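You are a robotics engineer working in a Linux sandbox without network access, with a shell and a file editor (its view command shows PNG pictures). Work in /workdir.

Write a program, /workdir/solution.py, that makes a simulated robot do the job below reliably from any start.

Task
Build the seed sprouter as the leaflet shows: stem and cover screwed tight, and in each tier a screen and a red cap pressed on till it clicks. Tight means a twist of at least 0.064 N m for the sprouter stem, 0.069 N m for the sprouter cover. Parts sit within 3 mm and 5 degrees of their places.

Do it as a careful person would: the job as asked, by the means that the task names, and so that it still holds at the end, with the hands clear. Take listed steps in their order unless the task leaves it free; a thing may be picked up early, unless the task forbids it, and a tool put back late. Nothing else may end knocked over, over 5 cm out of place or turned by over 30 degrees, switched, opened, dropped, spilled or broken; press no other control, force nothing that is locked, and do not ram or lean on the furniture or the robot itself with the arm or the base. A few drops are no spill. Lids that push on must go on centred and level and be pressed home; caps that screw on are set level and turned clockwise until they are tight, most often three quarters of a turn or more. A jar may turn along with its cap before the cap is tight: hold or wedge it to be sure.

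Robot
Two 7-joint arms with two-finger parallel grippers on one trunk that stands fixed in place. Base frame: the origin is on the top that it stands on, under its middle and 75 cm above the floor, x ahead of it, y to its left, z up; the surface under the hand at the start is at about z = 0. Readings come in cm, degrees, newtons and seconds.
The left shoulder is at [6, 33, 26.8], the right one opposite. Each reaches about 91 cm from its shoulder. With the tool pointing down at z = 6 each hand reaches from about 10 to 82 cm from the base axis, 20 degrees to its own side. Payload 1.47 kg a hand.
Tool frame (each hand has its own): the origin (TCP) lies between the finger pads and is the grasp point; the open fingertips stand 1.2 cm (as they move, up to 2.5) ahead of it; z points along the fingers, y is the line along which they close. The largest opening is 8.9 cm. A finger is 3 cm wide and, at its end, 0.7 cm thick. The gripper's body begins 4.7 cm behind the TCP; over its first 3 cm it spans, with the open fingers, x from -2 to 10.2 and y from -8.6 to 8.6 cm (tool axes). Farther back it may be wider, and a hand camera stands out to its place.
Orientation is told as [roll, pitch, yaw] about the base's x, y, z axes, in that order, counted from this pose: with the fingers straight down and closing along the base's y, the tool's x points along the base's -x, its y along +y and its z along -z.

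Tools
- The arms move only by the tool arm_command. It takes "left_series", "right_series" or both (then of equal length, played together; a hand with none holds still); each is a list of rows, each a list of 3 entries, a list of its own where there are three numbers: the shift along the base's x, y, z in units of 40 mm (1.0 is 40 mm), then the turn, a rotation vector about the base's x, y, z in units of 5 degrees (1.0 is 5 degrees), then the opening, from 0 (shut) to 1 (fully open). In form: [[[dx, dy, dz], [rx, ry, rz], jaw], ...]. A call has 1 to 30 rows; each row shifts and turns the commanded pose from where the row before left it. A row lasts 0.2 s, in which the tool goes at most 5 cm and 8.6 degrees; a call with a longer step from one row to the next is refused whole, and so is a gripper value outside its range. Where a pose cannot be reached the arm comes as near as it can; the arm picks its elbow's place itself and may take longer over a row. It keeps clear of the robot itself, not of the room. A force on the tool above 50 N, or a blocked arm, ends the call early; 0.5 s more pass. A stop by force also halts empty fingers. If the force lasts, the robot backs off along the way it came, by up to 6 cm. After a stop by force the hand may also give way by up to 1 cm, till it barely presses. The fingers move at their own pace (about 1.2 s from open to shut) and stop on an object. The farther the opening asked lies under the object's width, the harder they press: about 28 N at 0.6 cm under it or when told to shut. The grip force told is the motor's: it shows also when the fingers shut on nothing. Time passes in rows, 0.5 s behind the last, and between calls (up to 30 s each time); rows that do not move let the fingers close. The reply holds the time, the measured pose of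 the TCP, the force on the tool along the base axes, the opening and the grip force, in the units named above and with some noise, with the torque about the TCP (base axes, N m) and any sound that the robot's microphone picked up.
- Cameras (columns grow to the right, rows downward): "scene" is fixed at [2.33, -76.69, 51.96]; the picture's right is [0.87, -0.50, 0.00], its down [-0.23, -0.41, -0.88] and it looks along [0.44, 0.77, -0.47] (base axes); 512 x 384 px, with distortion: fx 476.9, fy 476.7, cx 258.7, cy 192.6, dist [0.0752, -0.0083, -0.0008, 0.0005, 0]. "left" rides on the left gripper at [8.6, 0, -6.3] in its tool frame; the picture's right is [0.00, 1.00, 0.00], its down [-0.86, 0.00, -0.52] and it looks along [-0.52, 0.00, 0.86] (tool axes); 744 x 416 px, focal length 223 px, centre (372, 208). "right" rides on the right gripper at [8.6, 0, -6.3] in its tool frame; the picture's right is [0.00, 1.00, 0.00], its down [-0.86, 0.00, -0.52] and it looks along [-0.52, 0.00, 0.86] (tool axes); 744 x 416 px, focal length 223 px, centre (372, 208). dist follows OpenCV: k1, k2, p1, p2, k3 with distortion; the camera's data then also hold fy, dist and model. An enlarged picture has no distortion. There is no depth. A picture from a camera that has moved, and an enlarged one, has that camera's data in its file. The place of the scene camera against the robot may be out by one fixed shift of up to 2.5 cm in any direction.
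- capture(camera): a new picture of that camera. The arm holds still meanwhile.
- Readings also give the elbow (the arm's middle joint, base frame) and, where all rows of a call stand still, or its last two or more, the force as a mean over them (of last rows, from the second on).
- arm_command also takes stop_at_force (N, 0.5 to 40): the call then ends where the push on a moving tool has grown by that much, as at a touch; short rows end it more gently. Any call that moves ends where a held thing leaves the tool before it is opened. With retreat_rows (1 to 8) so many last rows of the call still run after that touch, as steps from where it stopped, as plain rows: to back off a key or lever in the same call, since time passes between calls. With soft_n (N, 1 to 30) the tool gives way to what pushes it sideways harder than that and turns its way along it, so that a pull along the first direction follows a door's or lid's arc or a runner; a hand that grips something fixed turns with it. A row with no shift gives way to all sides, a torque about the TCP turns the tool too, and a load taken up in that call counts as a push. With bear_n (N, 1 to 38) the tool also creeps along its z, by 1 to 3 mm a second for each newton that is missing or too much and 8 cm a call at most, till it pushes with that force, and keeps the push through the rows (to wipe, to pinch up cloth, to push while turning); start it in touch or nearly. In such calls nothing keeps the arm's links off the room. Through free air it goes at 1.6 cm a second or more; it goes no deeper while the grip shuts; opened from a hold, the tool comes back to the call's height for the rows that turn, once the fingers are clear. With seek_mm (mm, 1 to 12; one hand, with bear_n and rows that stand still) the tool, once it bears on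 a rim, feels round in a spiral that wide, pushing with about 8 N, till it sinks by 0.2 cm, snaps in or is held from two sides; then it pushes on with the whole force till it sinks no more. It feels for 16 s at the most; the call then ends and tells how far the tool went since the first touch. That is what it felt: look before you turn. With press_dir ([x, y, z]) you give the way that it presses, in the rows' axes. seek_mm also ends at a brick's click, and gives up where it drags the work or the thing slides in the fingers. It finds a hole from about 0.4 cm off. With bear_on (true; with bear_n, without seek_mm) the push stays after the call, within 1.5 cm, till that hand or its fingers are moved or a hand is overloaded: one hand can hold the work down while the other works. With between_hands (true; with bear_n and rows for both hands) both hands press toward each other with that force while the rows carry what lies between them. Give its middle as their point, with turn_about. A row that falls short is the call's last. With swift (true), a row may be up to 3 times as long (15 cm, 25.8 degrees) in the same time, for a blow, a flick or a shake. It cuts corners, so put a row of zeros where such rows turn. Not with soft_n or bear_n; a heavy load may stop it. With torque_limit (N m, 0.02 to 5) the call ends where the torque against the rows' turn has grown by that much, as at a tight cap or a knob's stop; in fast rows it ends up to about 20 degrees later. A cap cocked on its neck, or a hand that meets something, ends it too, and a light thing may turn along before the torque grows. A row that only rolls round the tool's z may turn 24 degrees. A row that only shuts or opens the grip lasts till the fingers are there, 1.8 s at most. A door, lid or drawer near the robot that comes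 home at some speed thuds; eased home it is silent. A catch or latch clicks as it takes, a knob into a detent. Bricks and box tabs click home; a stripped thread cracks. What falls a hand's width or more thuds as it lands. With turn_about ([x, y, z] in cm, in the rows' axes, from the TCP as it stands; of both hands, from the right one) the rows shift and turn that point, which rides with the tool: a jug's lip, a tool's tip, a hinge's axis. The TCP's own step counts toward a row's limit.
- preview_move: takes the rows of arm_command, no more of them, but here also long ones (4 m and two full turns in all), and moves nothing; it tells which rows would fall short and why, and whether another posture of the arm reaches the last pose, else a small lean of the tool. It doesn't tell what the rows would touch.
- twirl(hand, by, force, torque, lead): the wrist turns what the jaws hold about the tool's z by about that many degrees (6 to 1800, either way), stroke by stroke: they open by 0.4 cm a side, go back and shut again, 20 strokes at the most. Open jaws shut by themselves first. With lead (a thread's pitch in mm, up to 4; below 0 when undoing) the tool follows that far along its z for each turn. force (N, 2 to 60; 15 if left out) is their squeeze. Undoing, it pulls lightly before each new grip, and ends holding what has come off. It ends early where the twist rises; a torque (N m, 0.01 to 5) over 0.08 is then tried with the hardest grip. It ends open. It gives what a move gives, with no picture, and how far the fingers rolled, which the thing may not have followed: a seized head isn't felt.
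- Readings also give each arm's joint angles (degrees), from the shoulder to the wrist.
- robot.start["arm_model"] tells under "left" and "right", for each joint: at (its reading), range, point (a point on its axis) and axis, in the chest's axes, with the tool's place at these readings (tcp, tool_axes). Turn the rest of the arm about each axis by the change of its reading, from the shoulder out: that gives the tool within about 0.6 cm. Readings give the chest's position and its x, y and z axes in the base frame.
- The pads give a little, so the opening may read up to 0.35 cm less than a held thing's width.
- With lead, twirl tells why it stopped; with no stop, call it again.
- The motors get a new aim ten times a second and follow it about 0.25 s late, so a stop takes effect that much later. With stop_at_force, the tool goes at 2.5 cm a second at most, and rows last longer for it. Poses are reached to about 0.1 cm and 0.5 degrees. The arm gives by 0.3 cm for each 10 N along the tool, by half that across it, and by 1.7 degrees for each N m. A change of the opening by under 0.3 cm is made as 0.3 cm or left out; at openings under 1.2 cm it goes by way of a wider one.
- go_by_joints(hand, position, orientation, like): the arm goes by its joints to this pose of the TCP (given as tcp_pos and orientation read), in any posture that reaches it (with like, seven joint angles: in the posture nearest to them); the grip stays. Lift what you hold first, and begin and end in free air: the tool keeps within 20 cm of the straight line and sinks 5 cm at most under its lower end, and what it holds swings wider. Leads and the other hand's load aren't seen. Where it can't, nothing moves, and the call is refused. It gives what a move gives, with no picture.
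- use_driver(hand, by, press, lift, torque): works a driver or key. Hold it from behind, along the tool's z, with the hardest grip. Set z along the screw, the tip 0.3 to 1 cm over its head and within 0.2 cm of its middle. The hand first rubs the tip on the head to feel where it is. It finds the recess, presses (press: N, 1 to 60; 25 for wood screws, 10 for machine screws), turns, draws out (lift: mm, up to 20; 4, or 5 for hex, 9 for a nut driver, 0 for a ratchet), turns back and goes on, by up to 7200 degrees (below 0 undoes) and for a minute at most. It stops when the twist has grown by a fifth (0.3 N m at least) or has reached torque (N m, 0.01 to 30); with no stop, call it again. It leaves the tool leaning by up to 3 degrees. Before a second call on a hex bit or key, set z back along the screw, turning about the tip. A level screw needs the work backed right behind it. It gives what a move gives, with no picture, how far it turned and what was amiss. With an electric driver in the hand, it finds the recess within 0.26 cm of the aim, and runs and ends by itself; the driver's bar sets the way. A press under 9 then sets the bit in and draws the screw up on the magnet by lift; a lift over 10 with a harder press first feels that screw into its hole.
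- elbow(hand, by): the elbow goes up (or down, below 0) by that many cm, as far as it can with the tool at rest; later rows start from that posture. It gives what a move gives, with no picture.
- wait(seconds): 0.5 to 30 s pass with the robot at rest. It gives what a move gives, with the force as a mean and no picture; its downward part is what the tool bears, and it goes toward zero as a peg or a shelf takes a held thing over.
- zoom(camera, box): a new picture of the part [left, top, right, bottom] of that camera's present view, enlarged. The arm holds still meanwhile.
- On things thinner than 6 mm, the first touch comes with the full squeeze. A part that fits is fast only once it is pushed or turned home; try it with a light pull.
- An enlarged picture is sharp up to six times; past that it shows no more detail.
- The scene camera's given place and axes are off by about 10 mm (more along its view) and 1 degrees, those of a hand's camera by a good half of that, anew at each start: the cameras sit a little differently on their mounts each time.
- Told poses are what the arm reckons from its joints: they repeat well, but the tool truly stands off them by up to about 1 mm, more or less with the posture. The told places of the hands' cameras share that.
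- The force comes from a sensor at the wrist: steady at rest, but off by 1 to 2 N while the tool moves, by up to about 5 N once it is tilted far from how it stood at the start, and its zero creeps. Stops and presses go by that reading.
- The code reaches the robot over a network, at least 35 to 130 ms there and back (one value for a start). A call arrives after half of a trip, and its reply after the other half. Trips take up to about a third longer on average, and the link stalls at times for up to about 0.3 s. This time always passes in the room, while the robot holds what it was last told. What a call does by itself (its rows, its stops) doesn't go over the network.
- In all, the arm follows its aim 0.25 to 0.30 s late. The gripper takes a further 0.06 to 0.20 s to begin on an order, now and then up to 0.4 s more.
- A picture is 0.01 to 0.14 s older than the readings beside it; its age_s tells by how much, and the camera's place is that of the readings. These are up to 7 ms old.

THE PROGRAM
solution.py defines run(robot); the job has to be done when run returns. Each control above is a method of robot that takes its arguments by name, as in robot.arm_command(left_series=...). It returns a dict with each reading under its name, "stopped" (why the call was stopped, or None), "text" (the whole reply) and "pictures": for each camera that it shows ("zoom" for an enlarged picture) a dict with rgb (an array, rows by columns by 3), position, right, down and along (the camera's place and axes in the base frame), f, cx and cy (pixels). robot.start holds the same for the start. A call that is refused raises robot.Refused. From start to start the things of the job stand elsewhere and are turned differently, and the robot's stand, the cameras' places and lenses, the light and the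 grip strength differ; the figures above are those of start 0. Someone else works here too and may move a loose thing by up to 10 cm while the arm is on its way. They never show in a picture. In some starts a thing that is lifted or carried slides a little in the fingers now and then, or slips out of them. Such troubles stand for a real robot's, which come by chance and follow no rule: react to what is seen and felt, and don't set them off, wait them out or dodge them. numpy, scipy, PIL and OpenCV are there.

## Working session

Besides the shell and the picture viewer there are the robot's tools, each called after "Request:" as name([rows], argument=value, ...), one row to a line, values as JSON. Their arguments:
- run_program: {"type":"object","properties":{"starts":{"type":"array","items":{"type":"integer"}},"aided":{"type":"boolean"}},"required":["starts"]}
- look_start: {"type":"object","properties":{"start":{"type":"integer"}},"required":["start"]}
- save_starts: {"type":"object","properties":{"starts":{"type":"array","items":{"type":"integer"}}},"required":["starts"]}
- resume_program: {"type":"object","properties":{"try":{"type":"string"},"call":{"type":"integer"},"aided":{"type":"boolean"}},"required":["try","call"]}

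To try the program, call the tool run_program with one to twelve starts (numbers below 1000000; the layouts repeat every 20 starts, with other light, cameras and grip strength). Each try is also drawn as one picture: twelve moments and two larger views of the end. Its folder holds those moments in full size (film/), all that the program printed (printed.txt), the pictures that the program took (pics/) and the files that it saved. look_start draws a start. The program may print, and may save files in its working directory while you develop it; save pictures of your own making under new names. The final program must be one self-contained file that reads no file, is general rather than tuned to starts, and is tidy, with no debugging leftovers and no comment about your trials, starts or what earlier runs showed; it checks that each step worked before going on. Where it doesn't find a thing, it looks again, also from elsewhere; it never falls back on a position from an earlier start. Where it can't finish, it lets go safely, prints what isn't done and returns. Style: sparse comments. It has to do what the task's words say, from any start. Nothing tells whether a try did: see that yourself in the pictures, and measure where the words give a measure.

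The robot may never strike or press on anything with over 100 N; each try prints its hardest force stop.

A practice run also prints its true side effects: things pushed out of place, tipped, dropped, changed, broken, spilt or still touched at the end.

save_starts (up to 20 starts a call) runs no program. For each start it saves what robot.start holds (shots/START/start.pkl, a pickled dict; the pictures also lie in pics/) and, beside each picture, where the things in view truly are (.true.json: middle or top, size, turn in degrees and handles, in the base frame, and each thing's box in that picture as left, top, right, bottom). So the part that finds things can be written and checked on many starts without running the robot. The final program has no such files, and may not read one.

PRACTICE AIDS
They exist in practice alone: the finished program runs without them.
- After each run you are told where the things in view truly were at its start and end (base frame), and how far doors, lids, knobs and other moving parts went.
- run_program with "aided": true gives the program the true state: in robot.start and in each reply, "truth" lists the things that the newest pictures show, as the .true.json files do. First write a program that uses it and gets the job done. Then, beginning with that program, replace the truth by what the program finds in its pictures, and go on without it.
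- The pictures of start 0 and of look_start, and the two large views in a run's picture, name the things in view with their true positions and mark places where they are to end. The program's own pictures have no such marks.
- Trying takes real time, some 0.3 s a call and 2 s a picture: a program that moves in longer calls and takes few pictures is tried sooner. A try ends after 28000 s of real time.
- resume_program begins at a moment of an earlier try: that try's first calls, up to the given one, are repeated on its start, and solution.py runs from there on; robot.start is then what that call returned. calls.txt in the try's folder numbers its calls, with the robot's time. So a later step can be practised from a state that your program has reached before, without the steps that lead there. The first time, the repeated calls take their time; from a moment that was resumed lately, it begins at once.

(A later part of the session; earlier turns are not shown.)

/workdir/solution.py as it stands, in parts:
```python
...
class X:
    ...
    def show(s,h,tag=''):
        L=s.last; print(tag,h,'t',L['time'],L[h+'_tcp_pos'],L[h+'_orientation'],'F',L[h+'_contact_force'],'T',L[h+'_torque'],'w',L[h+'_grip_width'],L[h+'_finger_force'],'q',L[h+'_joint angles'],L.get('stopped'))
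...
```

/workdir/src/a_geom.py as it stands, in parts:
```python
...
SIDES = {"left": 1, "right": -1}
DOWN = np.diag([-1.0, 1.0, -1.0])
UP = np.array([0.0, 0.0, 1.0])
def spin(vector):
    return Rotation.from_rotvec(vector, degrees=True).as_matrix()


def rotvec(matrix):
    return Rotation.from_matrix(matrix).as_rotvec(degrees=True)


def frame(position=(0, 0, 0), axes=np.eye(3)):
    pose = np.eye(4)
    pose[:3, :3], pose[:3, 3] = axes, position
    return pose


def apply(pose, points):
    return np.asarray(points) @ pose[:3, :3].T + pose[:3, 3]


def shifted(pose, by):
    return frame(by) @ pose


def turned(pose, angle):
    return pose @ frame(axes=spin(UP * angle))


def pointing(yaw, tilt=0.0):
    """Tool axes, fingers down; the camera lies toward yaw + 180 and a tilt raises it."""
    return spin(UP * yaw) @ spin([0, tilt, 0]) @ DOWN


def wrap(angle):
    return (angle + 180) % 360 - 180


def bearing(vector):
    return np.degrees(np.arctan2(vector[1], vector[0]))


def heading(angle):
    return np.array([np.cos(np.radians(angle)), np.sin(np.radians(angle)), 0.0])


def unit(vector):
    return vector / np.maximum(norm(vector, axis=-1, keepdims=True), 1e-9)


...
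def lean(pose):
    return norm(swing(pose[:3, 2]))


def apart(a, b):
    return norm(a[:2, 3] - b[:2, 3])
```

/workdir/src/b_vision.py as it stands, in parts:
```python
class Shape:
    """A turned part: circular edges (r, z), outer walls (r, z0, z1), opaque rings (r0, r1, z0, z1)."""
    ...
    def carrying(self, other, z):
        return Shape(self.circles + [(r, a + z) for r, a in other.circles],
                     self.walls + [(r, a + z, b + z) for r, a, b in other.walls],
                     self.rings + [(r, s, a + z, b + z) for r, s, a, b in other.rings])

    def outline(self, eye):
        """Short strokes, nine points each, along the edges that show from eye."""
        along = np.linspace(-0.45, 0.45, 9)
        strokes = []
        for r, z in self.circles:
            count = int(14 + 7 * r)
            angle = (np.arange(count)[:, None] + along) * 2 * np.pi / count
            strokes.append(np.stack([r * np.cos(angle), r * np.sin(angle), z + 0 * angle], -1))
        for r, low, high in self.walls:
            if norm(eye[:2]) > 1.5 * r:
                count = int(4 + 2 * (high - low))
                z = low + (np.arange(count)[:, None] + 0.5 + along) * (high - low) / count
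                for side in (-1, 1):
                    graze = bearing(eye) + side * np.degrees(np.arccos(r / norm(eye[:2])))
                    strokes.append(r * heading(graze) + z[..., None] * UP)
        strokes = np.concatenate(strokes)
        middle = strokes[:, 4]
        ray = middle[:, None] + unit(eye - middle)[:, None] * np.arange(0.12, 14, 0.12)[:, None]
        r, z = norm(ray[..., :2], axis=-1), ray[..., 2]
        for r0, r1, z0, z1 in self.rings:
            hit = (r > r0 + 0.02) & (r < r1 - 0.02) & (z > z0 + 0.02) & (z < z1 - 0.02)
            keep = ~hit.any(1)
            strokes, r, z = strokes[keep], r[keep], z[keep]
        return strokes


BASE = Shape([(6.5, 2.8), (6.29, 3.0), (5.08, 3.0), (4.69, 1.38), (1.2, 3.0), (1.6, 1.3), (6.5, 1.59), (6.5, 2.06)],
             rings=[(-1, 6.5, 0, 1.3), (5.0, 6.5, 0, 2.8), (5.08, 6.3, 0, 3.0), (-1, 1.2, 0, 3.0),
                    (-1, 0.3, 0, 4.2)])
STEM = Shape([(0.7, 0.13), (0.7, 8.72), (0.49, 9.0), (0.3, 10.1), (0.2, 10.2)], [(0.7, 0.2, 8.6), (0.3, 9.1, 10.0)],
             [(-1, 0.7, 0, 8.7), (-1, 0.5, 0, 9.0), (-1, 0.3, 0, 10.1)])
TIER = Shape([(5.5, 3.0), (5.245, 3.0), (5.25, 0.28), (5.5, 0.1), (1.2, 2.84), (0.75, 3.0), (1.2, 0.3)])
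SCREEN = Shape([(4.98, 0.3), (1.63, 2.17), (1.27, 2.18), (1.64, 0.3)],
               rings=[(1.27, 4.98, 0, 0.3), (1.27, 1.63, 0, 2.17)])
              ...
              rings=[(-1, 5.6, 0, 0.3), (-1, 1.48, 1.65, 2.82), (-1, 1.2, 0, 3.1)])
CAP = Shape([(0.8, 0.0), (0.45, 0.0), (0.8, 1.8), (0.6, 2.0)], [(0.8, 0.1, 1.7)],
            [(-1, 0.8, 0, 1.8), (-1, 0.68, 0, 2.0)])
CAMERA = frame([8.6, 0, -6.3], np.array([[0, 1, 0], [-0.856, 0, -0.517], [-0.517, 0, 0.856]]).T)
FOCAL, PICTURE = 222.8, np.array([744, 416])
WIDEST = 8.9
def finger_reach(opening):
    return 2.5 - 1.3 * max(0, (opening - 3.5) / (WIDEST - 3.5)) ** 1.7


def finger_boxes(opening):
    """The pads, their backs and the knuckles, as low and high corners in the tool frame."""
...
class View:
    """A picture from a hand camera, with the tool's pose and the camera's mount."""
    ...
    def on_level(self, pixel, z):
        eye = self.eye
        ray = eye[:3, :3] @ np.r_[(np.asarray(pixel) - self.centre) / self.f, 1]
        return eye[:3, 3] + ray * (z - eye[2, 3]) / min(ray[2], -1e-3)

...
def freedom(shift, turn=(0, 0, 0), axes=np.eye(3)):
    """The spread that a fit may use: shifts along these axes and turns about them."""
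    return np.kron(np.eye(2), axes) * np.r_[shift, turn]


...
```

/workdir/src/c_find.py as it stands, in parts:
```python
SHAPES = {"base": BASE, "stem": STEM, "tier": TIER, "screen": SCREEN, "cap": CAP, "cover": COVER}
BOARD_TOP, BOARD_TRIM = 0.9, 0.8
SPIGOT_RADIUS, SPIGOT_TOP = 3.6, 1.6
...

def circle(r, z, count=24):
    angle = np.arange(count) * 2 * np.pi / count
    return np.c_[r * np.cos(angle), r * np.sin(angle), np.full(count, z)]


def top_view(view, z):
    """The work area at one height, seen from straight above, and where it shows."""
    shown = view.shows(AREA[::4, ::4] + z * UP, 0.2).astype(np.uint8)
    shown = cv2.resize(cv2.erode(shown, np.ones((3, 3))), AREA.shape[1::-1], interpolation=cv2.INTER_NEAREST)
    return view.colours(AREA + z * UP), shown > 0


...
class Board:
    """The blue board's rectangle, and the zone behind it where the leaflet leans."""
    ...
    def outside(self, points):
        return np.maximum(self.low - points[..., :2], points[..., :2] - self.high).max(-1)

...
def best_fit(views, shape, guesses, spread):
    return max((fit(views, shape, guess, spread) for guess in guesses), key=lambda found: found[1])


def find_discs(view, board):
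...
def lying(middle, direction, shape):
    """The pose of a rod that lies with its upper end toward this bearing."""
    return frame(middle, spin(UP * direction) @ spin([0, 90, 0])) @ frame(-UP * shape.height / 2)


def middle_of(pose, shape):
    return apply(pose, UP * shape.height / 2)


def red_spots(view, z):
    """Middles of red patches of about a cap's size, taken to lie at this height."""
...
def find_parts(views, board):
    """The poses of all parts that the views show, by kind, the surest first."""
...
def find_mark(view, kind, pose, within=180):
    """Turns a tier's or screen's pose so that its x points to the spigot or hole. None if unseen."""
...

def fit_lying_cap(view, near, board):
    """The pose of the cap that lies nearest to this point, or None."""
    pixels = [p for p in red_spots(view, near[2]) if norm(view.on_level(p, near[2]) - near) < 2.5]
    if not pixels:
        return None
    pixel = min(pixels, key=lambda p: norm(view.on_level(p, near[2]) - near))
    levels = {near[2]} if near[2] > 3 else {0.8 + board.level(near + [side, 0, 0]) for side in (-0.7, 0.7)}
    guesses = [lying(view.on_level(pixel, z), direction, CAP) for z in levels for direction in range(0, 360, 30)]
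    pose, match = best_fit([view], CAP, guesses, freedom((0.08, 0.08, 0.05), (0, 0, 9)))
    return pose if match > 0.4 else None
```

View /tmp/v/a.png

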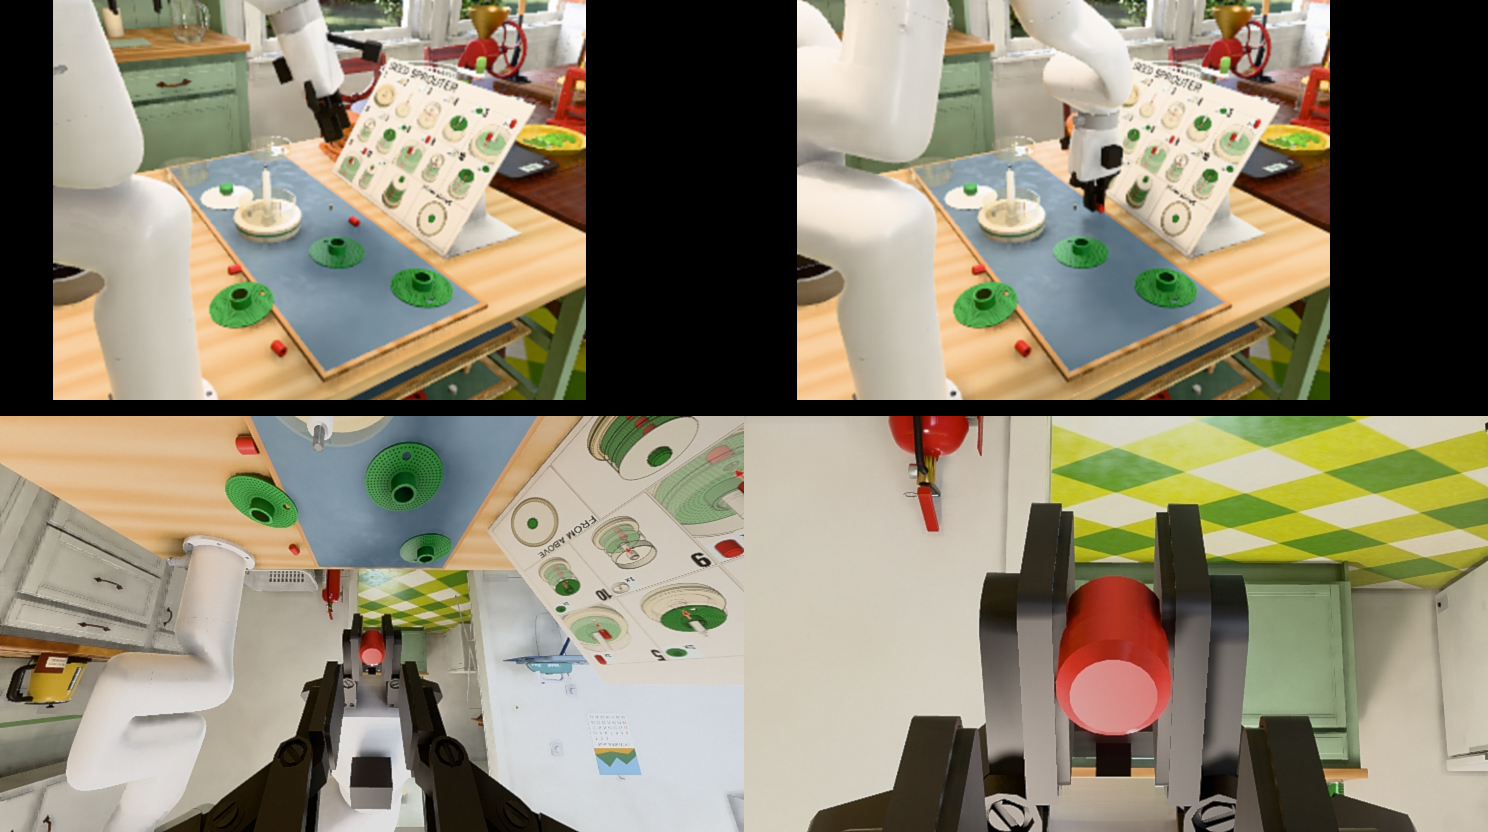

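```bash
cd /workdir; python3 - <<'E'
import re
p='src/b_vision.py'; s=open(p).read()
s=s.replace("CAP = Shape([(0.8, 0.0), (0.45, 0.0),","CAP = Shape([(0.8, 0.0), (0.47, 0.0),")
s=s.replace('''    def outline(self, eye):''','''    def surface(self):
        """Points on the part and straight below it."""
        loops = self.circles + [(r, top) for r0, r1, _, top in self.rings for r in np.arange(r1, max(r0, 0), -0.7)]
        return np.concatenate([circle(r, z, int(8 + 12 * r)) for r, top in loops for z in np.arange(top, -0.01, -1)])

    def outline(self, eye):''')
open(p,'w').write(s)
p='src/c_find.py'; s=open(p).read()
old=s[s.index('def circle('):s.index('def top_view')]
s=s.replace(old,'')
open(p,'w').write(s)
p='src/a_geom.py'; s=open(p).read()
s+=old+'''def between(a, b, share):
    turn = rotvec(b[:3, :3] @ a[:3, :3].T)
    return frame(a[:3, 3] + share * (b - a)[:3, 3], spin(share * turn) @ a[:3, :3])


def difference(a, b):
    """How far two poses lie apart, in cm and in degrees."""
    return norm((b - a)[:3, 3]), norm(rotvec(b[:3, :3] @ a[:3, :3].T))


'''
s=s.replace('''def turned(pose, angle):''','''def raised(pose, by):
    return shifted(pose, UP * by)


def turned(pose, angle):''')
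open(p,'w').write(s)
E
cat > src/d_arm.py <<'E'
TRAVEL_HEIGHT = 23.0
WRIST = 24.7
BUMP = 7


class Trouble(Exception):
    """Something went wrong that a fresh look and another try may mend."""


def camera_side(tool):
    return bearing(tool[:3, 1]) + 90


class Arm:
    """One arm with its hand and camera. aim is the pose that it was last told to take."""

    def __init__(self, robot, name, readings):
        self.robot, self.name, self.side, self.readings = robot, name, SIDES[name], readings
        self.shoulder = np.add(robot.start["arm_model"][name]["point"][0], robot.start["chest position"])
        self.aim, self.opening, self.mount = self.pose, WIDEST, CAMERA
        self.camera_shift = robot.start["pictures"][name]["position"] - (self.pose @ CAMERA)[:3, 3]
        self.parked, self.load = False, None

    def reading(self, name):
        return np.array(self.readings[f"{self.name}_{name}"])

    @property
    def pose(self):
        axes = Rotation.from_euler("xyz", self.reading("orientation"), degrees=True).as_matrix()
        return frame(self.reading("tcp_pos"), axes @ DOWN)

    @property
    def width(self):
        return float(self.reading("grip_width"))

    def call(self, control, **arguments):
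        try:
            reply = getattr(self.robot, control)(**arguments)
        except self.robot.Refused as refusal:
            raise Trouble(f"{control} was refused: {refusal}")
        self.readings.update(reply)
        return reply

    def posture(self, tool):
        """The wrist's bearing and distance from the shoulder, and the hand's roll against the arm."""
        wrist = tool[:3, 3] - WRIST * tool[:3, 2] - self.shoulder
        return bearing(wrist), wrist, wrap(camera_side(tool) - bearing(wrist))

    def ease(self, tool):
        """1 where the arm takes this pose with room to spare, 0 at the limit of its reach."""
        _, wrist, roll = self.posture(tool)
        return min((158 - abs(roll)) / 40, (norm(wrist[:2]) - 19) / 8, (64 - norm(wrist)) / 8, 1)

    def play(self, poses, **options):
        rows = [[((b - a)[:3, 3] / 4).tolist(), (rotvec(b[:3, :3] @ a[:3, :3].T) / 5).tolist(), self.opening / WIDEST]
                for a, b in zip([self.aim] + poses, poses)]
        reply = self.call("arm_command", **{self.name + "_series": rows}, **options)
        self.aim, self.parked = poses[-1], False
        return reply

    def move(self, goal, step=4.0, touch=None):
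        """Goes straight to a pose, step cm a row. Tells whether a push of touch newtons ended the move."""
        start = self.aim
        distance, angle = difference(start, goal)
        count = int(max(distance / step, angle / 6)) + 1
        path = [between(start, goal, (i + 1) / count) for i in range(count)] + [goal]
        for first in range(0, len(path), 30):
            stopped = self.play(path[first:first + 30], **({"stop_at_force": touch} if touch else {}))["stopped"]
            if stopped and "as much as was asked" in stopped:
                line = (goal - start)[:3, 3]
                self.aim = between(start, goal, (self.pose - start)[:3, 3] @ line / (line @ line + 1e-9))
                return True
            if stopped:
                self.aim = self.pose
                raise Trouble(stopped)
        if not touch:
            self.check_arrival()
        return False

    def check_arrival(self):
        distance, angle = difference(self.pose, self.aim)
        if distance > 0.7 or angle > 3:
            self.aim = self.pose
            raise Trouble(f"the {self.name} arm fell short of its aim")

    def approach(self, goal, step=0.5):
        if self.move(goal, step, BUMP):
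            raise Trouble(f"the {self.name} hand met something on its way")
        self.check_arrival()

    def rise(self):
        if self.aim[2, 3] < TRAVEL_HEIGHT - 0.5:
            self.move(raised(self.aim, TRAVEL_HEIGHT - self.aim[2, 3]), 2.5)

    def travel(self, goal):
        """Goes over everything on the table, and ends at the goal or high above it."""
        self.rise()
        goal = raised(goal, max(TRAVEL_HEIGHT - goal[2, 3], 0))
        azimuth, _, roll = self.posture(goal)
        angles = Rotation.from_matrix(goal[:3, :3] @ DOWN).as_euler("xyz", degrees=True)
        like = [-self.side * float(azimuth), -10, 0, 110, 0, 80, self.side * float(roll)]
        stopped = self.call("go_by_joints", hand=self.name, position=goal[:3, 3].tolist(),
                            orientation=angles.tolist(), like=like)["stopped"]
        self.aim, self.parked = self.pose if stopped else goal, False
        if stopped:
            raise Trouble(stopped)
        self.check_arrival()

    def park(self):
        if not self.parked:
            self.travel(frame([25, 55 * self.side, 35], pointing(-90 * self.side)))
            self.parked = True

    def grip(self, opening):
        if opening != self.opening:
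            self.opening = opening
            self.play([self.aim])
        return self.width

    def release(self, opening):
        self.load = None
        self.grip(opening)

    def press(self, force, **options):
        """Bears straight down with a force, and gives the reply."""
        reply = self.play([self.aim] * 6, bear_n=force, press_dir=[0, 0, -1], **options)
        self.aim = self.pose
        return reply

    def zoom(self, box):
        picture = self.call("zoom", camera=self.name, box=[int(edge) for edge in box])["pictures"]["zoom"]
        axes = np.transpose([picture[axis] for axis in ("right", "down", "along")]) @ inv(CAMERA[:3, :3])
        axes = Rotation.from_matrix(axes).as_matrix()
        tool = frame(picture["position"] - self.camera_shift - axes @ CAMERA[:3, 3], axes)
        return View(picture, tool, self.mount, self.width)

    def look(self, pose, shape, margin=1.0):
        """An enlarged view of a shape at this pose."""
        points = apply(pose, np.concatenate([circle(r + margin, z + up * margin)
                                             for r, z in shape.circles for up in (-0.5, 0.5)]))
        local = apply(inv(self.pose @ self.mount), points)
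        pixels = np.clip(local[:, :2] / np.maximum(local[:, 2:], 1) * FOCAL + PICTURE / 2, 0, PICTURE)
        half = np.maximum(np.ptp(pixels, axis=0) / 2, 35)
        middle = np.clip((pixels.min(0) + pixels.max(0)) / 2, half, PICTURE - half)
        return self.zoom(np.r_[middle - half, middle + half])

    def viewpoint(self, point, side, tilt=22, off=0, height=TRAVEL_HEIGHT):
        """The tool's pose, camera toward this side, from which the point lies off the picture's middle."""
        tool = frame(UP * height, pointing(side + 180, tilt))
        eye = tool @ self.mount
        ray = tool[:3, :3] @ spin([0, off, 0]) @ self.mount[:3, 2]
        return shifted(tool, point - eye[:3, 3] - ray * (point[2] - eye[2, 3]) / ray[2])


E
cat > src/e_bench.py <<'E'
TIER_PITCH, STEM_TOP = 3.0, 13.2
SEATS = {"stem": 3.0, "tier": 3.0, "screen": 3.3, "cap": 3.6, "cover": 3.0}
TO_ROBOT = 180


def hand_boxes(opening):
    """The fingers, the camera and the wrist."""
    return np.r_[finger_boxes(opening), [[(2, -3, -11), (10.2, 3, -4.7)], [(-5.5, -5, -30), (5, 5, -9)]]]


def room(tool, opening, points):
    """The least gap between the hand and these points."""
    local = apply(inv(tool), points)
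    local = local[(np.abs(local[:, :2]) < 13).all(1)]
    return min(np.maximum(low - local, local - high).max(1).min(initial=3) for low, high in hand_boxes(opening))


class Bench:
    """What is known of the table: the board, the loose parts and the stack on the base."""

    def __init__(self, board, base):
        self.board, self.base = board, base
        self.parts = {}
        self.stack = []
        self.facing = TO_ROBOT

    @property
    def level(self):
        return self.stack.count("cap")

    def seat(self, kind):
        return SEATS[kind] + TIER_PITCH * self.level

    def place(self, kind):
        """Where the next part of this kind belongs."""
        facing = self.facing if kind in ("screen", "cap") else TO_ROBOT
        offset = SPIGOT_RADIUS * heading(facing) * (kind == "cap")
        return frame(self.base[:3, 3] + offset + UP * self.seat(kind), spin(UP * facing))

    def stack_shape(self):
        shape = BASE.carrying(STEM, SEATS["stem"]) if self.stack else BASE
        for kind, part in (("tier", TIER), ("screen", SCREEN)):
            if kind in self.stack:
                shape = shape.carrying(part, SEATS[kind] + TIER_PITCH * (self.stack.count(kind) - 1))
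        return shape

    def obstacles(self, floor):
        """Points on all that stands higher than the floor: parts, stack, peg, board, leaflet and robot."""
        low, high = self.board.low, self.board.high
        points = [apply(self.base, self.stack_shape().surface())]
        points += [apply(pose, SHAPES[kind].surface()) for kind, poses in self.parts.items() for pose in poses]
        points += [circle(7.5, z, 40) + [6, 33 * side, 0] for z in range(30) for side in (-1, 1)]
        points += [circle(0.3, z, 8) + [(low[0] + high[0]) / 2 + 9.5, 0, 0] for z in (1.3, 2.1)]
        points.append([(high[0] + 2.5 + 0.42 * z, y, z) for y in range(-27, 40) for z in range(28)])
        top = np.mgrid[low[0]:high[0]:75j, low[1]:high[1]:150j, BOARD_TOP:BOARD_TOP:1j].reshape(3, -1).T
        points = np.concatenate(points + [top[self.board.outside(top) > -2]])
        return points[points[:, 2] > floor + 0.45]

    def free_spots(self):
        """Spots on the board with the gap round each."""
        low, high = self.board.low + 6, self.board.high - 6
        spots = np.mgrid[low[0]:high[0]:7j, low[1]:high[1]:21j, BOARD_TOP:BOARD_TOP:1j].reshape(3, -1).T
        points = self.obstacles(0.6)
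        return [(spot, norm(points[:, :2] - spot[:2], axis=1).min()) for spot in spots]


E
cat > src/f_job.py <<'E'
TRIES = 5
TWIST = 0.11


class Hold:
    """How a part is held: its width, and where its axis passes the fingertips, in height and along the tool's x."""

    def __init__(self, width, opening, tip, offset=0.0, tilt=0.0):
        self.width, self.opening, self.tip, self.offset, self.tilt = width, opening, tip, offset, tilt

    def grasp(self, side=0.0):
        """The tool's pose in the part's frame, with the camera toward this side."""
        axes = pointing(side + 180, self.tilt)
        return frame(UP * self.tip - axes @ [self.offset, 0, finger_reach(0)], axes)


HOLDS = {"stem": Hold(1.4, 3.4, 5.6), "tier": Hold(2.4, 3.6, 1.4, 0.3, 24), "screen": Hold(3.25, 4.4, 1.3, 0.3, 24),
         "cap": Hold(1.6, 2.3, 1.1, 0.4), "cover": Hold(3.0, 4.4, 1.5)}
ROD_OPENING = 2.7


def is_lying(pose):
    return 45 < lean(pose) < 135


def rod_grasp(kind, turn=0.0, offset=None):
    """A grasp from above on a lying rod. Without an offset it leaves the upper end free for the other hand."""
    shape = SHAPES[kind]
    if offset is None:
        offset = shape.height / 2 - HOLDS[kind].tip - 1.4
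    flat = frame(UP * shape.height / 2, spin([0, -90, 0]))
    return flat @ Hold(0, 0, 0.2 - shape.radius, offset).grasp(180 + turn)


def measure(views, kind, guess, spread, floor=0.35):
    pose, match = fit(views, SHAPES[kind], guess, spread)
    if match < floor:
        raise Trouble(f"the {kind} is not where it was expected")
    return pose


def with_mark(view, kind, pose, within):
    marked = find_mark(view, kind, pose, within) if kind in ("tier", "screen") else pose
    if marked is None:
        raise Trouble(f"the {kind}'s spigot or hole does not show")
    return marked


class Job:
    def __init__(self, robot):
        readings = dict(robot.start)
        self.arms = [Arm(robot, name, readings) for name in SIDES]
        self.bench = None
        self.fastened = False

    def other(self, arm):
        return self.arms[arm is self.arms[0]]

    def go(self, arm, goal):
        self.other(arm).park()
        arm.travel(goal)

    # Looking

    def sweep(self, shift=0.0):
        """Overlapping views of the whole table from both hands."""
        views = []
        for arm in self.arms:
            arm.grip(WIDEST)
            for y in (32, 10):
                axes = pointing(-90 * arm.side, 14)
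                self.go(arm, frame([36 + shift, y * arm.side, 40] - axes @ CAMERA[:3, 3], axes))
                views.append((arm, arm.zoom([150, 6, 594, 254])))
        return views

    def calibrate(self, arm, base):
        """Finds how the hand's camera sits on its mount, from views of the base."""
        views, poses = [], []
        for roll, tilt, off in ((135, -20, 0), (110, 15, 22), (50, 28, -5), (-15, 22, 14), (-75, -15, 0), (-130, 28, 0)):
            side = bearing(base[:3, 3] - arm.shoulder) + roll * arm.side
            tool = arm.viewpoint(apply(base, 2 * UP), side, tilt, off)
            if arm.ease(tool) > 0:
                self.go(arm, tool)
                view = arm.look(base, BASE, 2.0)
                pose, match = fit([view], BASE, base, freedom((0.8, 0.8, 0.8), (1, 1, 0)))
                if match > 0.4:
                    views.append(view)
                    poses.append(pose)
        if len(views) < 4:
            raise Trouble("the base does not show well enough")
        mount, base, misfit = calibrate(views, poses)
        if misfit > 2.5:
            raise Trouble("the views of the base do not agree")
        arm.mount = mount
        return base

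    def prepare(self, shift):
        views = self.sweep(shift)
        board = Board([view for _, view in views])
        bases = [found for _, view in views for found in find_discs(view, board) if found[0] == "base"]
        if not bases:
            raise Trouble("the base was not found")
        base = max(bases, key=lambda found: found[2])[1]
        for arm in self.arms[::-1]:
            base = self.calibrate(arm, base)
        self.bench = Bench(board, base)
        self.take_stock(views)

    def take_stock(self, views):
        for arm, view in views:
            view.mount = arm.mount
        views = [view for _, view in views]
        bench = self.bench
        bench.board = Board(views)
        parts = find_parts(views, bench.board)
        bench.base = (parts.pop("base") + [bench.base])[0]
        bench.parts = {kind: [pose for pose in poses if apart(pose, bench.base) > 6.5] for kind, poses in parts.items()}

    def look_down(self, point, shape, sideways=(0,), arm=None):
        """Views from above with the hand that gets there most easily."""
        arm, tool = max(((arm, arm.viewpoint(point, side)) for arm in ([arm] if arm else self.arms)
                         for side in range(0, 360, 30)),
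                        key=lambda way: way[0].ease(way[1]) + 0.01 * way[0].side * point[1]
                        - 0.001 * abs(way[0].posture(way[1])[2]))
        self.go(arm, shifted(tool, tool[:3, 1] * sideways[0]))
        arm.grip(WIDEST)
        views = []
        for shift in sideways:
            if views:
                arm.move(shifted(tool, tool[:3, 1] * shift))
            views.append(arm.look(frame(point), shape, 1.5))
        return views

    def inspect(self, kind):
        """Takes a loose part off the list and gives its pose from a closer look."""
        bench, shape = self.bench, SHAPES[kind]
        wanted = (1 if kind in ("stem", "cover") else 3) - bench.stack.count(kind)
        poses = bench.parts[kind]
        if not poses:
            raise Trouble(f"no loose {kind} was found")
        pose = poses.pop(int(np.argmin([apart(pose, bench.base) for pose in poses[:wanted]])))
        if kind == "cap":
            middle = middle_of(pose, shape)
            pose = locate_cap(self.look_down(middle, shape, (-5, 5)), middle)
            if pose is None:
                raise Trouble("the cap is not where it was expected")
            return pose
        views = self.look_down(pose[:3, 3], shape)
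        return with_mark(views[0], kind, measure(views, kind, pose, freedom((0.3, 0.3, 0.2), (2, 2, 0))), 180)

    def sight_stack(self, arm):
        """Measures the stack from where the hand is now."""
        bench, shape = self.bench, self.bench.stack_shape()
        view = arm.look(bench.base, shape)
        pose, match = fit([view], shape, frame(bench.base[:3, 3]), freedom((0.4, 0.4, 0.25), (0.3, 0.3, 0)))
        if match < 0.3:
            raise Trouble("the base is not where it was expected")
        height = max(bench.seat("screen"), 3.0)
        bench.base = frame(apply(pose, UP * height) - UP * height)
        return view

    def sight_spigot(self, view):
        bench = self.bench
        tier = turned(bench.place("tier"), bench.facing - TO_ROBOT)
        tier = find_mark(view, "tier", tier, 15)
        if tier is not None:
            bench.facing = bearing(tier[:3, 0])

    def in_hand(self, arm):
        """Measures how the held part sits in the fingers."""
        kind, grasp = arm.load
        guess = arm.pose @ inv(grasp)
        view = arm.look(guess, SHAPES[kind], 0.8)
        pose = measure([view], kind, guess, freedom((0.25, 0.1, 0.25), (1.5, 4, 1.5), view.tool[:3, :3]), 0.3)
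        return inv(with_mark(view, kind, pose, 25)) @ view.tool

    # Handling

    def rating(self, arm, tool, opening, points):
        return min(arm.ease(tool), 1.5 * room(tool, opening, points) - 0.3)

    def choose_grasp(self, kind, pose):
        """The arm and the camera's side that suit both taking an upright part and setting it in place."""
        hold, place = HOLDS[kind], self.bench.place(kind)
        points = self.bench.obstacles(pose[2, 3])
        ways = []
        for arm in self.arms:
            for side in range(-75, 76, 5) if kind in ("tier", "screen") else range(0, 360, 15):
                grasp = hold.grasp(side)
                rating = self.rating(arm, pose @ grasp, hold.opening, points)
                if kind in ("tier", "screen"):
                    rating = min(rating, arm.ease(place @ grasp), 1.3 - abs(side) / 70)
                ways.append((rating, 0.002 * arm.side * pose[1, 3] + 0.05 * (not arm.parked), arm, grasp))
        rating, _, arm, grasp = max(ways, key=lambda way: way[0] + way[1])
        if rating < -0.1:
            raise Trouble(f"no way to grasp the {kind} was found")
        return arm, grasp

    def pick(self, arm, kind, pose, grasp, opening):
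        shape = SHAPES[kind]
        hover = 3.0 if is_lying(pose) else shape.height - HOLDS[kind].tip + 1.6
        self.go(arm, pose @ grasp)
        arm.grip(opening)
        arm.approach(raised(pose @ grasp, hover), 2.0)
        view = arm.look(pose, shape)
        turn = (0, 0, 4) if is_lying(pose) else (1, 1, 0)
        pose = with_mark(view, kind, measure([view], kind, pose, freedom((0.2, 0.2, 0.08), turn)), 10)
        arm.move(raised(pose @ grasp, hover))
        arm.approach(pose @ grasp, 0.3)
        width = arm.grip(0)
        if not -0.4 < width - HOLDS[kind].width < 0.5:
            arm.release(opening)
            raise Trouble(f"the fingers did not close on the {kind}")
        arm.load = kind, grasp
        arm.move(raised(arm.aim, 3), 0.8)

    def put_down(self, arm):
        """Sets the held part on a free spot of the board and gives its pose."""
        kind, grasp = arm.load
        shape = SHAPES[kind]
        on_side = abs(grasp[2, 2]) < 0.7
        points = self.bench.obstacles(BOARD_TOP)
        spots = sorted(self.bench.free_spots(),
                       key=lambda free: 0.03 * norm(free[0][:2] - arm.aim[:2, 3]) - min(free[1] - shape.radius, 6))
        poses = [lying(spot + UP * shape.radius, angle, shape) if on_side else turned(frame(spot), angle)
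                 for spot, _ in spots[:5] for angle in range(0, 360, 30)]
        ratings = [self.rating(arm, pose @ grasp, 4.5, points) - 0.002 * i for i, pose in enumerate(poses)]
        pose = poses[np.argmax(ratings)]
        self.go(arm, pose @ grasp)
        if not arm.move(raised(pose @ grasp, 1.5), 2.0, BUMP):
            arm.move(raised(pose @ grasp, -0.8), 0.15, 4)
        arm.release(arm.width + 1.2)
        arm.rise()
        return pose

    def pick_rod(self, kind, pose):
        """Picks up a lying rod by its lower end. Where there is no room for that, first moves it to a free spot."""
        for _ in range(2):
            points = self.bench.obstacles(middle_of(pose, SHAPES[kind])[2] - SHAPES[kind].radius)
            grasps = [rod_grasp(kind)] + [rod_grasp(kind, turn, offset) for turn in (0, 180) for offset in (0, -1.3, 1.3)]
            if kind == "cap":
                grasps += [rod_grasp(kind, turn, offset) for turn in (-90, 90) for offset in (0, -1.0, 1.0)]
            ways = [(self.rating(arm, pose @ grasp, ROD_OPENING, points) + 0.002 * arm.side * pose[1, 3], arm, grasp)
                    for grasp in grasps for arm in self.arms]
            direct = max(ways[:2], key=lambda way: way[0])
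            rating, arm, grasp = direct if direct[0] > 0.1 else max(ways, key=lambda way: way[0])
            if rating < -0.4:
                break
            self.pick(arm, kind, pose, grasp, ROD_OPENING)
            if grasp is grasps[0]:
                return arm
            self.bench.parts[kind].insert(0, self.put_down(arm))
            pose = self.inspect(kind, first=True)
        raise Trouble(f"no way to grasp the {kind} was found")

    def hand_over(self, giver):
        """The other hand takes the rod by its upper end, in line with it."""
        taker = self.other(giver)
        kind, given = giver.load
        hold, shape = HOLDS[kind], SHAPES[kind]
        turn = frame(axes=pointing(-90 * giver.side, -45)) @ inv(given)
        taken = max((hold.grasp(side) for side in (0, 180)), key=lambda grasp: -(turn @ grasp)[2, 0])
        points = self.bench.obstacles(0)

        def rating(pose):
            return min(min(arm.ease(pose @ grasp), room(pose @ grasp, 3, points) - 2)
                       for arm, grasp in ((giver, given), (taker, taken)))

        spots = [(x, y, z) for z in (10, 13) for y in (0, -10, 10, -20, 20) for x in range(25, 52, 5)]
        poses = [shifted(turn, spot - apply(turn, UP * hold.tip)) for spot in spots]
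        pose = poses[np.argmax([rating(pose) - 0.005 * i for i, pose in enumerate(poses)])]
        back = pose[:3, 2] * (shape.height - hold.tip + 2.0)
        self.go(giver, pose @ given)
        giver.approach(pose @ given, 2.0)
        taker.grip(hold.width + 0.8)
        taker.travel(shifted(pose @ taken, back + pose[:3, 2] * 8))
        taker.approach(shifted(pose @ taken, back), 2.0)
        seen = measure([taker.look(pose, shape)], kind, pose, freedom((0.25, 0.25, 0.25), (3, 3, 3)), 0.3)
        shift = apply(seen, UP * (hold.tip + 0.3)) - apply(pose, UP * (hold.tip + 0.3))
        pose = shifted(pose, shift - pose[:3, 2] * (shift @ pose[:3, 2]))
        taker.move(shifted(pose @ taken, back))
        if taker.move(shifted(pose @ taken, pose[:3, 2] * -0.5), 0.15, 4):
            taker.move(shifted(taker.aim, pose[:3, 2] * 0.2))
        if abs(taker.grip(0) - hold.width) > 0.3:
            taker.release(hold.opening)
            taker.move(shifted(taker.aim, back))
            raise Trouble(f"the {taker.name} hand missed the {kind}")
        taker.load = kind, hold.grasp()
        giver.release(ROD_OPENING)
        giver.move(shifted(giver.aim, giver.aim[:3, 2] * -6), 1.5)
        giver.move(shifted(giver.aim, [0, 10 * giver.side, 4]))
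        return taker

    def fetch(self, kind, pose):
        """Gives the arm that holds the part, ready to set it in place."""
        if is_lying(pose):
            return self.hand_over(self.pick_rod(kind, pose))
        arm, grasp = self.choose_grasp(kind, pose)
        self.pick(arm, kind, pose, grasp, HOLDS[kind].opening)
        if kind == "cap":
            arm.load = kind, HOLDS[kind].grasp()
        elif kind in ("stem", "cover"):
            arm.load = kind, HOLDS[kind].grasp(self.best_side(arm, kind))
        return arm

    def best_side(self, arm, kind):
        place = self.bench.place(kind)
        return bearing(place[:3, 3] - arm.shoulder) - TO_ROBOT + 90 * arm.side

    # Building

    def insert(self, arm):
        """Lines the held part up over its place and lowers it until it rests."""
        bench = self.bench
        kind, grasp = arm.load
        if kind in ("stem", "cap"):
            hover, beyond = 3.5, 0
        else:
            hover, beyond = STEM_TOP + 1.5 - bench.seat(kind), 8.6 if kind == "cover" else 10
        sighting = raised(bench.place(kind) @ grasp, hover)
        sighting = shifted(sighting, -beyond * heading(camera_side(sighting)))
        self.go(arm, sighting)
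        for _ in range(3):
            arm.approach(sighting, 2.0)
            view = self.sight_stack(arm)
            if kind in ("screen", "cap"):
                self.sight_spigot(view)
            arm.approach(raised(bench.place(kind) @ grasp, hover), 2.0)
            held = self.in_hand(arm)
            goal = bench.place(kind) @ held
            arm.move(raised(goal, hover))
            if self.lower(arm, kind, goal):
                return
            arm.move(raised(arm.aim, goal[2, 3] + hover - arm.aim[2, 3]), 1.0)
        raise Trouble(f"the {kind} does not go into its place")

    def lower(self, arm, kind, goal):
        slack = {"stem": 0.65, "cover": 0.85, "cap": 0.45}.get(kind, 0.25)
        arm.move(raised(goal, -0.5), 0.25 if kind in ("tier", "screen") else 0.15, 6)
        for _ in range(2):
            if arm.pose[2, 3] - goal[2, 3] > slack:
                arm.press(8, seek_mm=3)
        return arm.pose[2, 3] - goal[2, 3] <= slack

    def click_home(self, arm):
        for force in (16, 26, 38):
            if "click" in arm.press(force)["text"]:
                self.fastened = True
                break

    def screw_tight(self, arm, kind):
        for _ in range(6):
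            reply = arm.call("twirl", hand=arm.name, by=1800, lead=1.0, torque=TWIST)
            arm.aim, arm.opening = arm.pose, arm.width
            if reply["stopped"] and "torque" in reply["stopped"]:
                self.fastened = True
                break

    def install(self, kind):
        arm = self.fetch(kind, self.inspect(kind))
        self.insert(arm)
        if kind == "cap":
            self.click_home(arm)
        arm.release(HOLDS[kind].opening)
        if kind in ("stem", "cover"):
            self.screw_tight(arm, kind)
        arm.move(raised(arm.aim, 3), 0.8)
        arm.rise()
        return arm

    def add(self, kind):
        arm = self.install(kind)
        bench = self.bench
        place = bench.place(kind)
        views = self.look_down(place[:3, 3], SHAPES[kind], arm=arm)
        pose = measure(views, kind, place, freedom((0.2, 0.2, 0.3), (1, 1, 0)), 0)
        if kind == "tier":
            bench.facing = TO_ROBOT
            self.sight_spigot(views[0])
        bench.stack.append(kind)


def run(robot):
    job = Job(robot)
    job.prepare(0)
    for kind in ["stem"] + ["tier", "screen", "cap"] * 3 + ["cover"]:
        job.add(kind)
    for arm in job.arms:
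        arm.park()
E
python3 - <<'E'
p='/workdir/src/c_find.py'; s=open(p).read()
s=s[:s.index('def fit_lying_cap')]+'''def locate_cap(views, near):
    """The pose of the cap nearest to this point, from two views. None where they show none."""
    normal, right = np.zeros((3, 3)), np.zeros(3)
    for view in views:
        spots = [view.on_level(pixel, near[2]) for pixel in red_spots(view, near[2])]
        spot = min(spots, key=lambda spot: norm(spot - near), default=near + 9)
        if norm(spot - near) > 2.5:
            return None
        ray = unit(spot - view.eye[:3, 3])
        across = np.eye(3) - np.outer(ray, ray)
        normal, right = normal + across, right + across @ spot
    middle = np.linalg.solve(normal, right)
    guesses = [lying(middle, direction, CAP) for direction in range(0, 360, 30)]
    pose, match = best_fit(views, CAP, guesses, freedom((0.08, 0.08, 0.15), (0, 0, 9)))
    return pose if match > 0.4 else None


'''
open(p,'w').write(s)
p='/workdir/src/f_job.py'; s=open(p).read()
s=s.replace("def inspect(self, kind):","def inspect(self, kind, first=False):").replace("wanted = (1 if kind in","wanted = 1 if first else (1 if kind in")
open(p,'w').write(s)
E
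cat > dev/z_dev.py <<'E'


# ---- development hooks ----
import pickle as _pk, time as _tm, re as _re, traceback as _tb
np.set_printoptions(precision=2, suppress=True, linewidth=200)
_LOG = dict(views=[], fits=[], events=[])
_OUT = open("dev.txt", "w")
_STATE = dict(truth=[], calls=0, t=0, depth=0)
_NAMES = dict(base="sprouter base", stem="sprouter stem", tier="sprouter tier", screen="seed screen", cap="siphon cap", cover="sprouter cover")
def _say(*a):
    print(f"{_STATE['calls']:4d} {_STATE['t']:6.1f}", *a, file=_OUT, flush=True)
_call = Arm.call
def _dcall(self, control, **k):
    _STATE['calls'] += 1
    try:
        r = _call(self, control, **k)
    except Trouble as t:
        _say("REFUSED", control, t); raise
    _STATE['t'] = r.get('time', _STATE['t'])
    if r.get('truth') is not None and control == "zoom": _STATE['truth'] = r['truth']
    if control != "zoom":
        extra = [l for l in r['text'].split('\n') if l and not l.startswith(('left_', 'right_', 'chest', 'time', 'left joints', 'right joints'))]
        opts = {a: b for a, b in k.items() if a in ('stop_at_force', 'bear_n', 'seek_mm', 'by', 'torque', 'torque_limit')}
        n = len(k.get(self.name + '_series', []))
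        _say(" ", self.name[0], control[:5], n, opts or '', self.reading('tcp_pos'), self.reading('orientation'), 'F', self.reading('contact_force'), 'w', self.width,
             *(['q', self.reading('joint angles').round()] if control == 'go_by_joints' else []), *(['>>', ' | '.join(extra)] if extra else []))
    return r
Arm.call = _dcall
_zoom = Arm.zoom
def _dzoom(self, box):
    v = _zoom(self, box)
    v.n = len(_LOG['views'])
    _LOG['views'].append(dict(jpg=cv2.imencode('.png', v.rgb.astype(np.uint8))[1], f=v.f, c=v.centre + .5, tool=v.tool, mount=v.mount, w=v.opening, arm=self.name,
                              truth=_STATE['truth'], call=_STATE['calls'], who=[f.name for f in _tb.extract_stack()[-7:-1] if not f.name.startswith('_')]))
    v.truth = _STATE['truth']
    return v
Arm.zoom = _dzoom
_fit = fit
def _kind(shape):
    return next((k for k, s in SHAPES.items() if s is shape), 'stack')
def _err(kind, pose, truth):
    k = 'base' if kind == 'stack' else kind
    c = middle_of(pose, SHAPES[k]) if k != 'base' else apply(pose, UP * 2.1)
    ts = [t for t in truth or [] if t['name'] == _NAMES[k]]
    if not ts: return ''
    t = min(ts, key=lambda t: norm(c - t['centre']))
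    return f"err {c - t['centre']} true {t['centre']} yaw {t['yaw']} tilt {t['tilt']}"
def fit(views, shape, guess, spread):
    pose, match = _fit(views, shape, guess, spread)
    who = [f.name for f in _tb.extract_stack()[:-1]]
    if not any(w in who for w in ('find_parts', 'find_discs', 'best_fit')):
        kind = _kind(shape)
        _LOG['fits'].append(dict(views=[v.n for v in views], kind=kind, shape=(shape.circles, shape.walls, shape.rings), guess=guess, spread=spread, pose=pose, match=match, who=who[-6:]))
        w = [x for x in who if not x.startswith('_') and x not in ('measure',)][-1]
        _say('FIT', len(_LOG['fits']) - 1, w, kind, 'v', [v.n for v in views], f'm {match:.2f}', 'd', (pose - guess)[:3, 3], f'turn {difference(pose, guess)[1]:.1f}', _err(kind, pose, views[-1].truth))
    return pose, match
def _trace(owner, name, show=None):
    f = getattr(owner, name) if owner else globals()[name]
    def _w(*a, **k):
        if owner: _say('==', name, *[getattr(x, 'name', x) for x in a[1:] if isinstance(x, (str, Arm))])
        try:
            r = f(*a, **k)
        except Trouble as t:
            if not getattr(t, 'said', 0): _say('TROUBLE', name, t); t.said = 1
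            raise
        if show: _say('  ->', name, show(r, a))
        return r
    if owner: setattr(owner, name, _w)
    else: globals()[name] = _w
for _n in ('add', 'pick', 'put_down', 'hand_over', 'insert', 'recover', 'click_home', 'screw_tight', 'regrip', 'take_stock', 'on_stack'):
    if hasattr(Job, _n): _trace(Job, _n)
_trace(None, 'calibrate', lambda r, a: f'n {len(a[0])} mount {(inv(CAMERA) @ r[0])[:3, 3]} base {r[1][:3, 3]} misfit {r[2]:.2f}')
_trace(None, 'find_mark', lambda r, a: None if r is None else f'{a[1]} v {a[0].n} dir {bearing(r[:3, 0]) % 360:.1f}')
_trace(None, 'locate_cap', lambda r, a: None if r is None else f'v {[v.n for v in a[0]]} lean {lean(r):.0f} dir {bearing(r[:3, 2]):.1f} ' + _err('cap', r, a[0][-1].truth))
_trace(None, 'find_parts', lambda r, a: {k: [p[:2, 3].round(1).tolist() for p in v] for k, v in r.items()})
_run = run
def run(robot):
    t0 = _tm.process_time()
    try:
        _run(robot)
    except Exception:
        _say('EXC', _tb.format_exc()); print(_tb.format_exc()[-300:])
    finally:
        print('calls', _STATE['calls'], 'pics', len(_LOG['views']), 'cpu', round(_tm.process_time() - t0), 't', _STATE['t'])
        _pk.dump(_LOG, open('log.pkl', 'wb'))
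E
cat > dev/build.sh <<'E'
#!/bin/bash
cd /workdir
cat src/*.py > solution.py
if [ "$1" != final ]; then cat dev/z_dev.py >> solution.py; fi
python3 -m pyflakes solution.py 2>/dev/null; python3 -c "exec(open('solution.py').read())" && wc -l solution.py
E
chmod +x dev/build.sh; dev/build.sh; python3 - <<'E'
exec(open('/workdir/solution.py').read())
g=rod_grasp('cap'); print(inv(g)); print(apply(inv(g),[0,0,1]))
print(inv(HOLDS['cap'].grasp()))
t=frame(axes=pointing(30,22)); print(camera_side(t), bearing(t[:3,0]))
g=rod_grasp('stem'); print(apply(inv(g),[0,0,5.45]))
for side in (1,-1):
  turn = frame(axes=pointing(-90 * side, -45)) @ inv(rod_grasp('cap'))
  taken = max((HOLDS['cap'].grasp(s) for s in (0, 180)), key=lambda grasp: -(turn @ grasp)[2, 0])
  print(difference(frame(axes=(turn@taken)[:3,:3]),frame(axes=pointing(90*side,-45))))
print({k:len(s.surface()) for k,s in SHAPES.items()})
E
```

```text
1289 solution.py
[[-0.   0.  -1.  -0.5]
 [ 0.   1.   0.  -0. ]
 [ 1.   0.  -0.   1.9]
 [ 0.   0.   0.   1. ]]
[-1.5  0.   1.9]
[[ 1.  -0.   0.   0.4]
 [-0.  -1.  -0.  -0. ]
 [-0.  -0.  -1.   3.6]
 [ 0.   0.   0.   1. ]]
210.0 -150.0
[-2.25  0.    2.  ]
(np.float64(0.0), np.float64(3.785883768834236e-14))
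(np.float64(0.0), np.float64(3.0468260555413474e-14))
{'base': 4043, 'stem': 926, 'tier': 877, 'screen': 602, 'cap': 209, 'cover': 944}
```

```bash
cd /workdir; sed -i 's|offset = shape.height / 2 - HOLDS\[kind\].tip - 1.4|offset = HOLDS[kind].tip - shape.height / 2 - 1.7|' src/f_job.py; dev/build.sh
```

```text
1289 solution.py
```

Request:
run_program(starts=[0], aided=true)

```text
start 0: the program ran to its end; ended at 453 s after 173 calls; force stops 0; side effects: none; picture: runs/014_start0/film.png
truly, at the start (base frame, cm): sprouter tier middle [47.5, 15.5, 2.4], turned -90.0 degrees; seed screen middle [42.0, -14.3, 2.0], turned -178.0 degrees; sprouter tier middle [51.2, 33.5, 2.4], turned 82.0 degrees; seed screen middle [48.5, -29.8, 2.0], turned -18.0 degrees; sprouter tier middle [27.8, 29.9, 2.4], turned -98.0 degrees; seed screen middle [21.5, -18.8, 1.6], turned 94.0 degrees; sprouter stem middle [49.5, 0.0, 6.0], turned -90.0 degrees; siphon cap middle [22.4, -30.2, 0.8], turned -172.0 degrees; siphon cap middle [23.9, -10.0, 0.8], turned 88.0 degrees; siphon cap middle [50.3, -7.7, 1.7], turned -175.0 degrees; sprouter cover middle [32.5, 15.5, 2.5], turned -90.0 degrees; sprouter base middle [35.0, 0.0, 3.0], turned -90.0 degrees; sprouter work board middle [40.0, 0.0, 1.1], turned -90.0 degrees; orange t-shirt middle [73.6, 29.3, 3.2], its own corners (two of the hem, then the upper outer ends) [[75.0, 21.1, 0.2], [73.2, 27.9, 0.2], [83.9, 33.9, 0.1], [66.1, 23.6, 0.1]], the middle of its top edge [76.1, 37.0, 0.6], 19% lying open; sprouter leaflet middle [68.9, -4.2, 13.3], turned -93.0 degrees
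truly, at the end (base frame, cm): sprouter tier middle [35.0, -0.2, 5.4], turned -89.0 degrees; seed screen middle [34.9, -0.1, 5.3], turned -90.0 degrees; sprouter tier middle [51.2, 33.5, 2.4], turned 82.0 degrees; seed screen middle [48.5, -29.8, 2.0], turned -18.0 degrees; sprouter tier middle [27.8, 29.9, 2.4], turned -98.0 degrees; seed screen middle [21.5, -18.8, 1.6], turned 94.0 degrees; sprouter stem middle [35.0, -0.1, 9.0], turned -143.0 degrees; siphon cap middle [22.4, -30.2, 0.8], turned -172.0 degrees; siphon cap middle [31.4, -0.2, 5.5], turned 24.0 degrees; siphon cap middle [50.2, -7.7, 1.7], turned -176.0 degrees; sprouter cover middle [32.5, 15.5, 2.5], turned -90.0 degrees; sprouter base middle [35.0, -0.1, 3.0], turned -90.0 degrees; sprouter work board middle [40.0, 0.0, 1.1], turned -90.0 degrees; herb stand work board middle [40.0, -12.5, -23.7], turned 0.0 degrees; sprouter leaflet middle [68.9, -4.2, 13.3], turned -93.0 degrees
.8)
    ~~~~~~~~^^^^^^^^^^^^^^^^^^^^^^^^^
  File "solution.py", line 672, in move
    self.check_arrival()
    ~~~~~~~~~~~~~~~~~~^^
  File "solution.py", line 679, in check_arrival
    raise Trouble(f"the {self.name} arm fell short of its aim")
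<run_path>.Trouble: the left arm fell short of its aim

calls 173 pics 40 cpu 21 t 453.3
```

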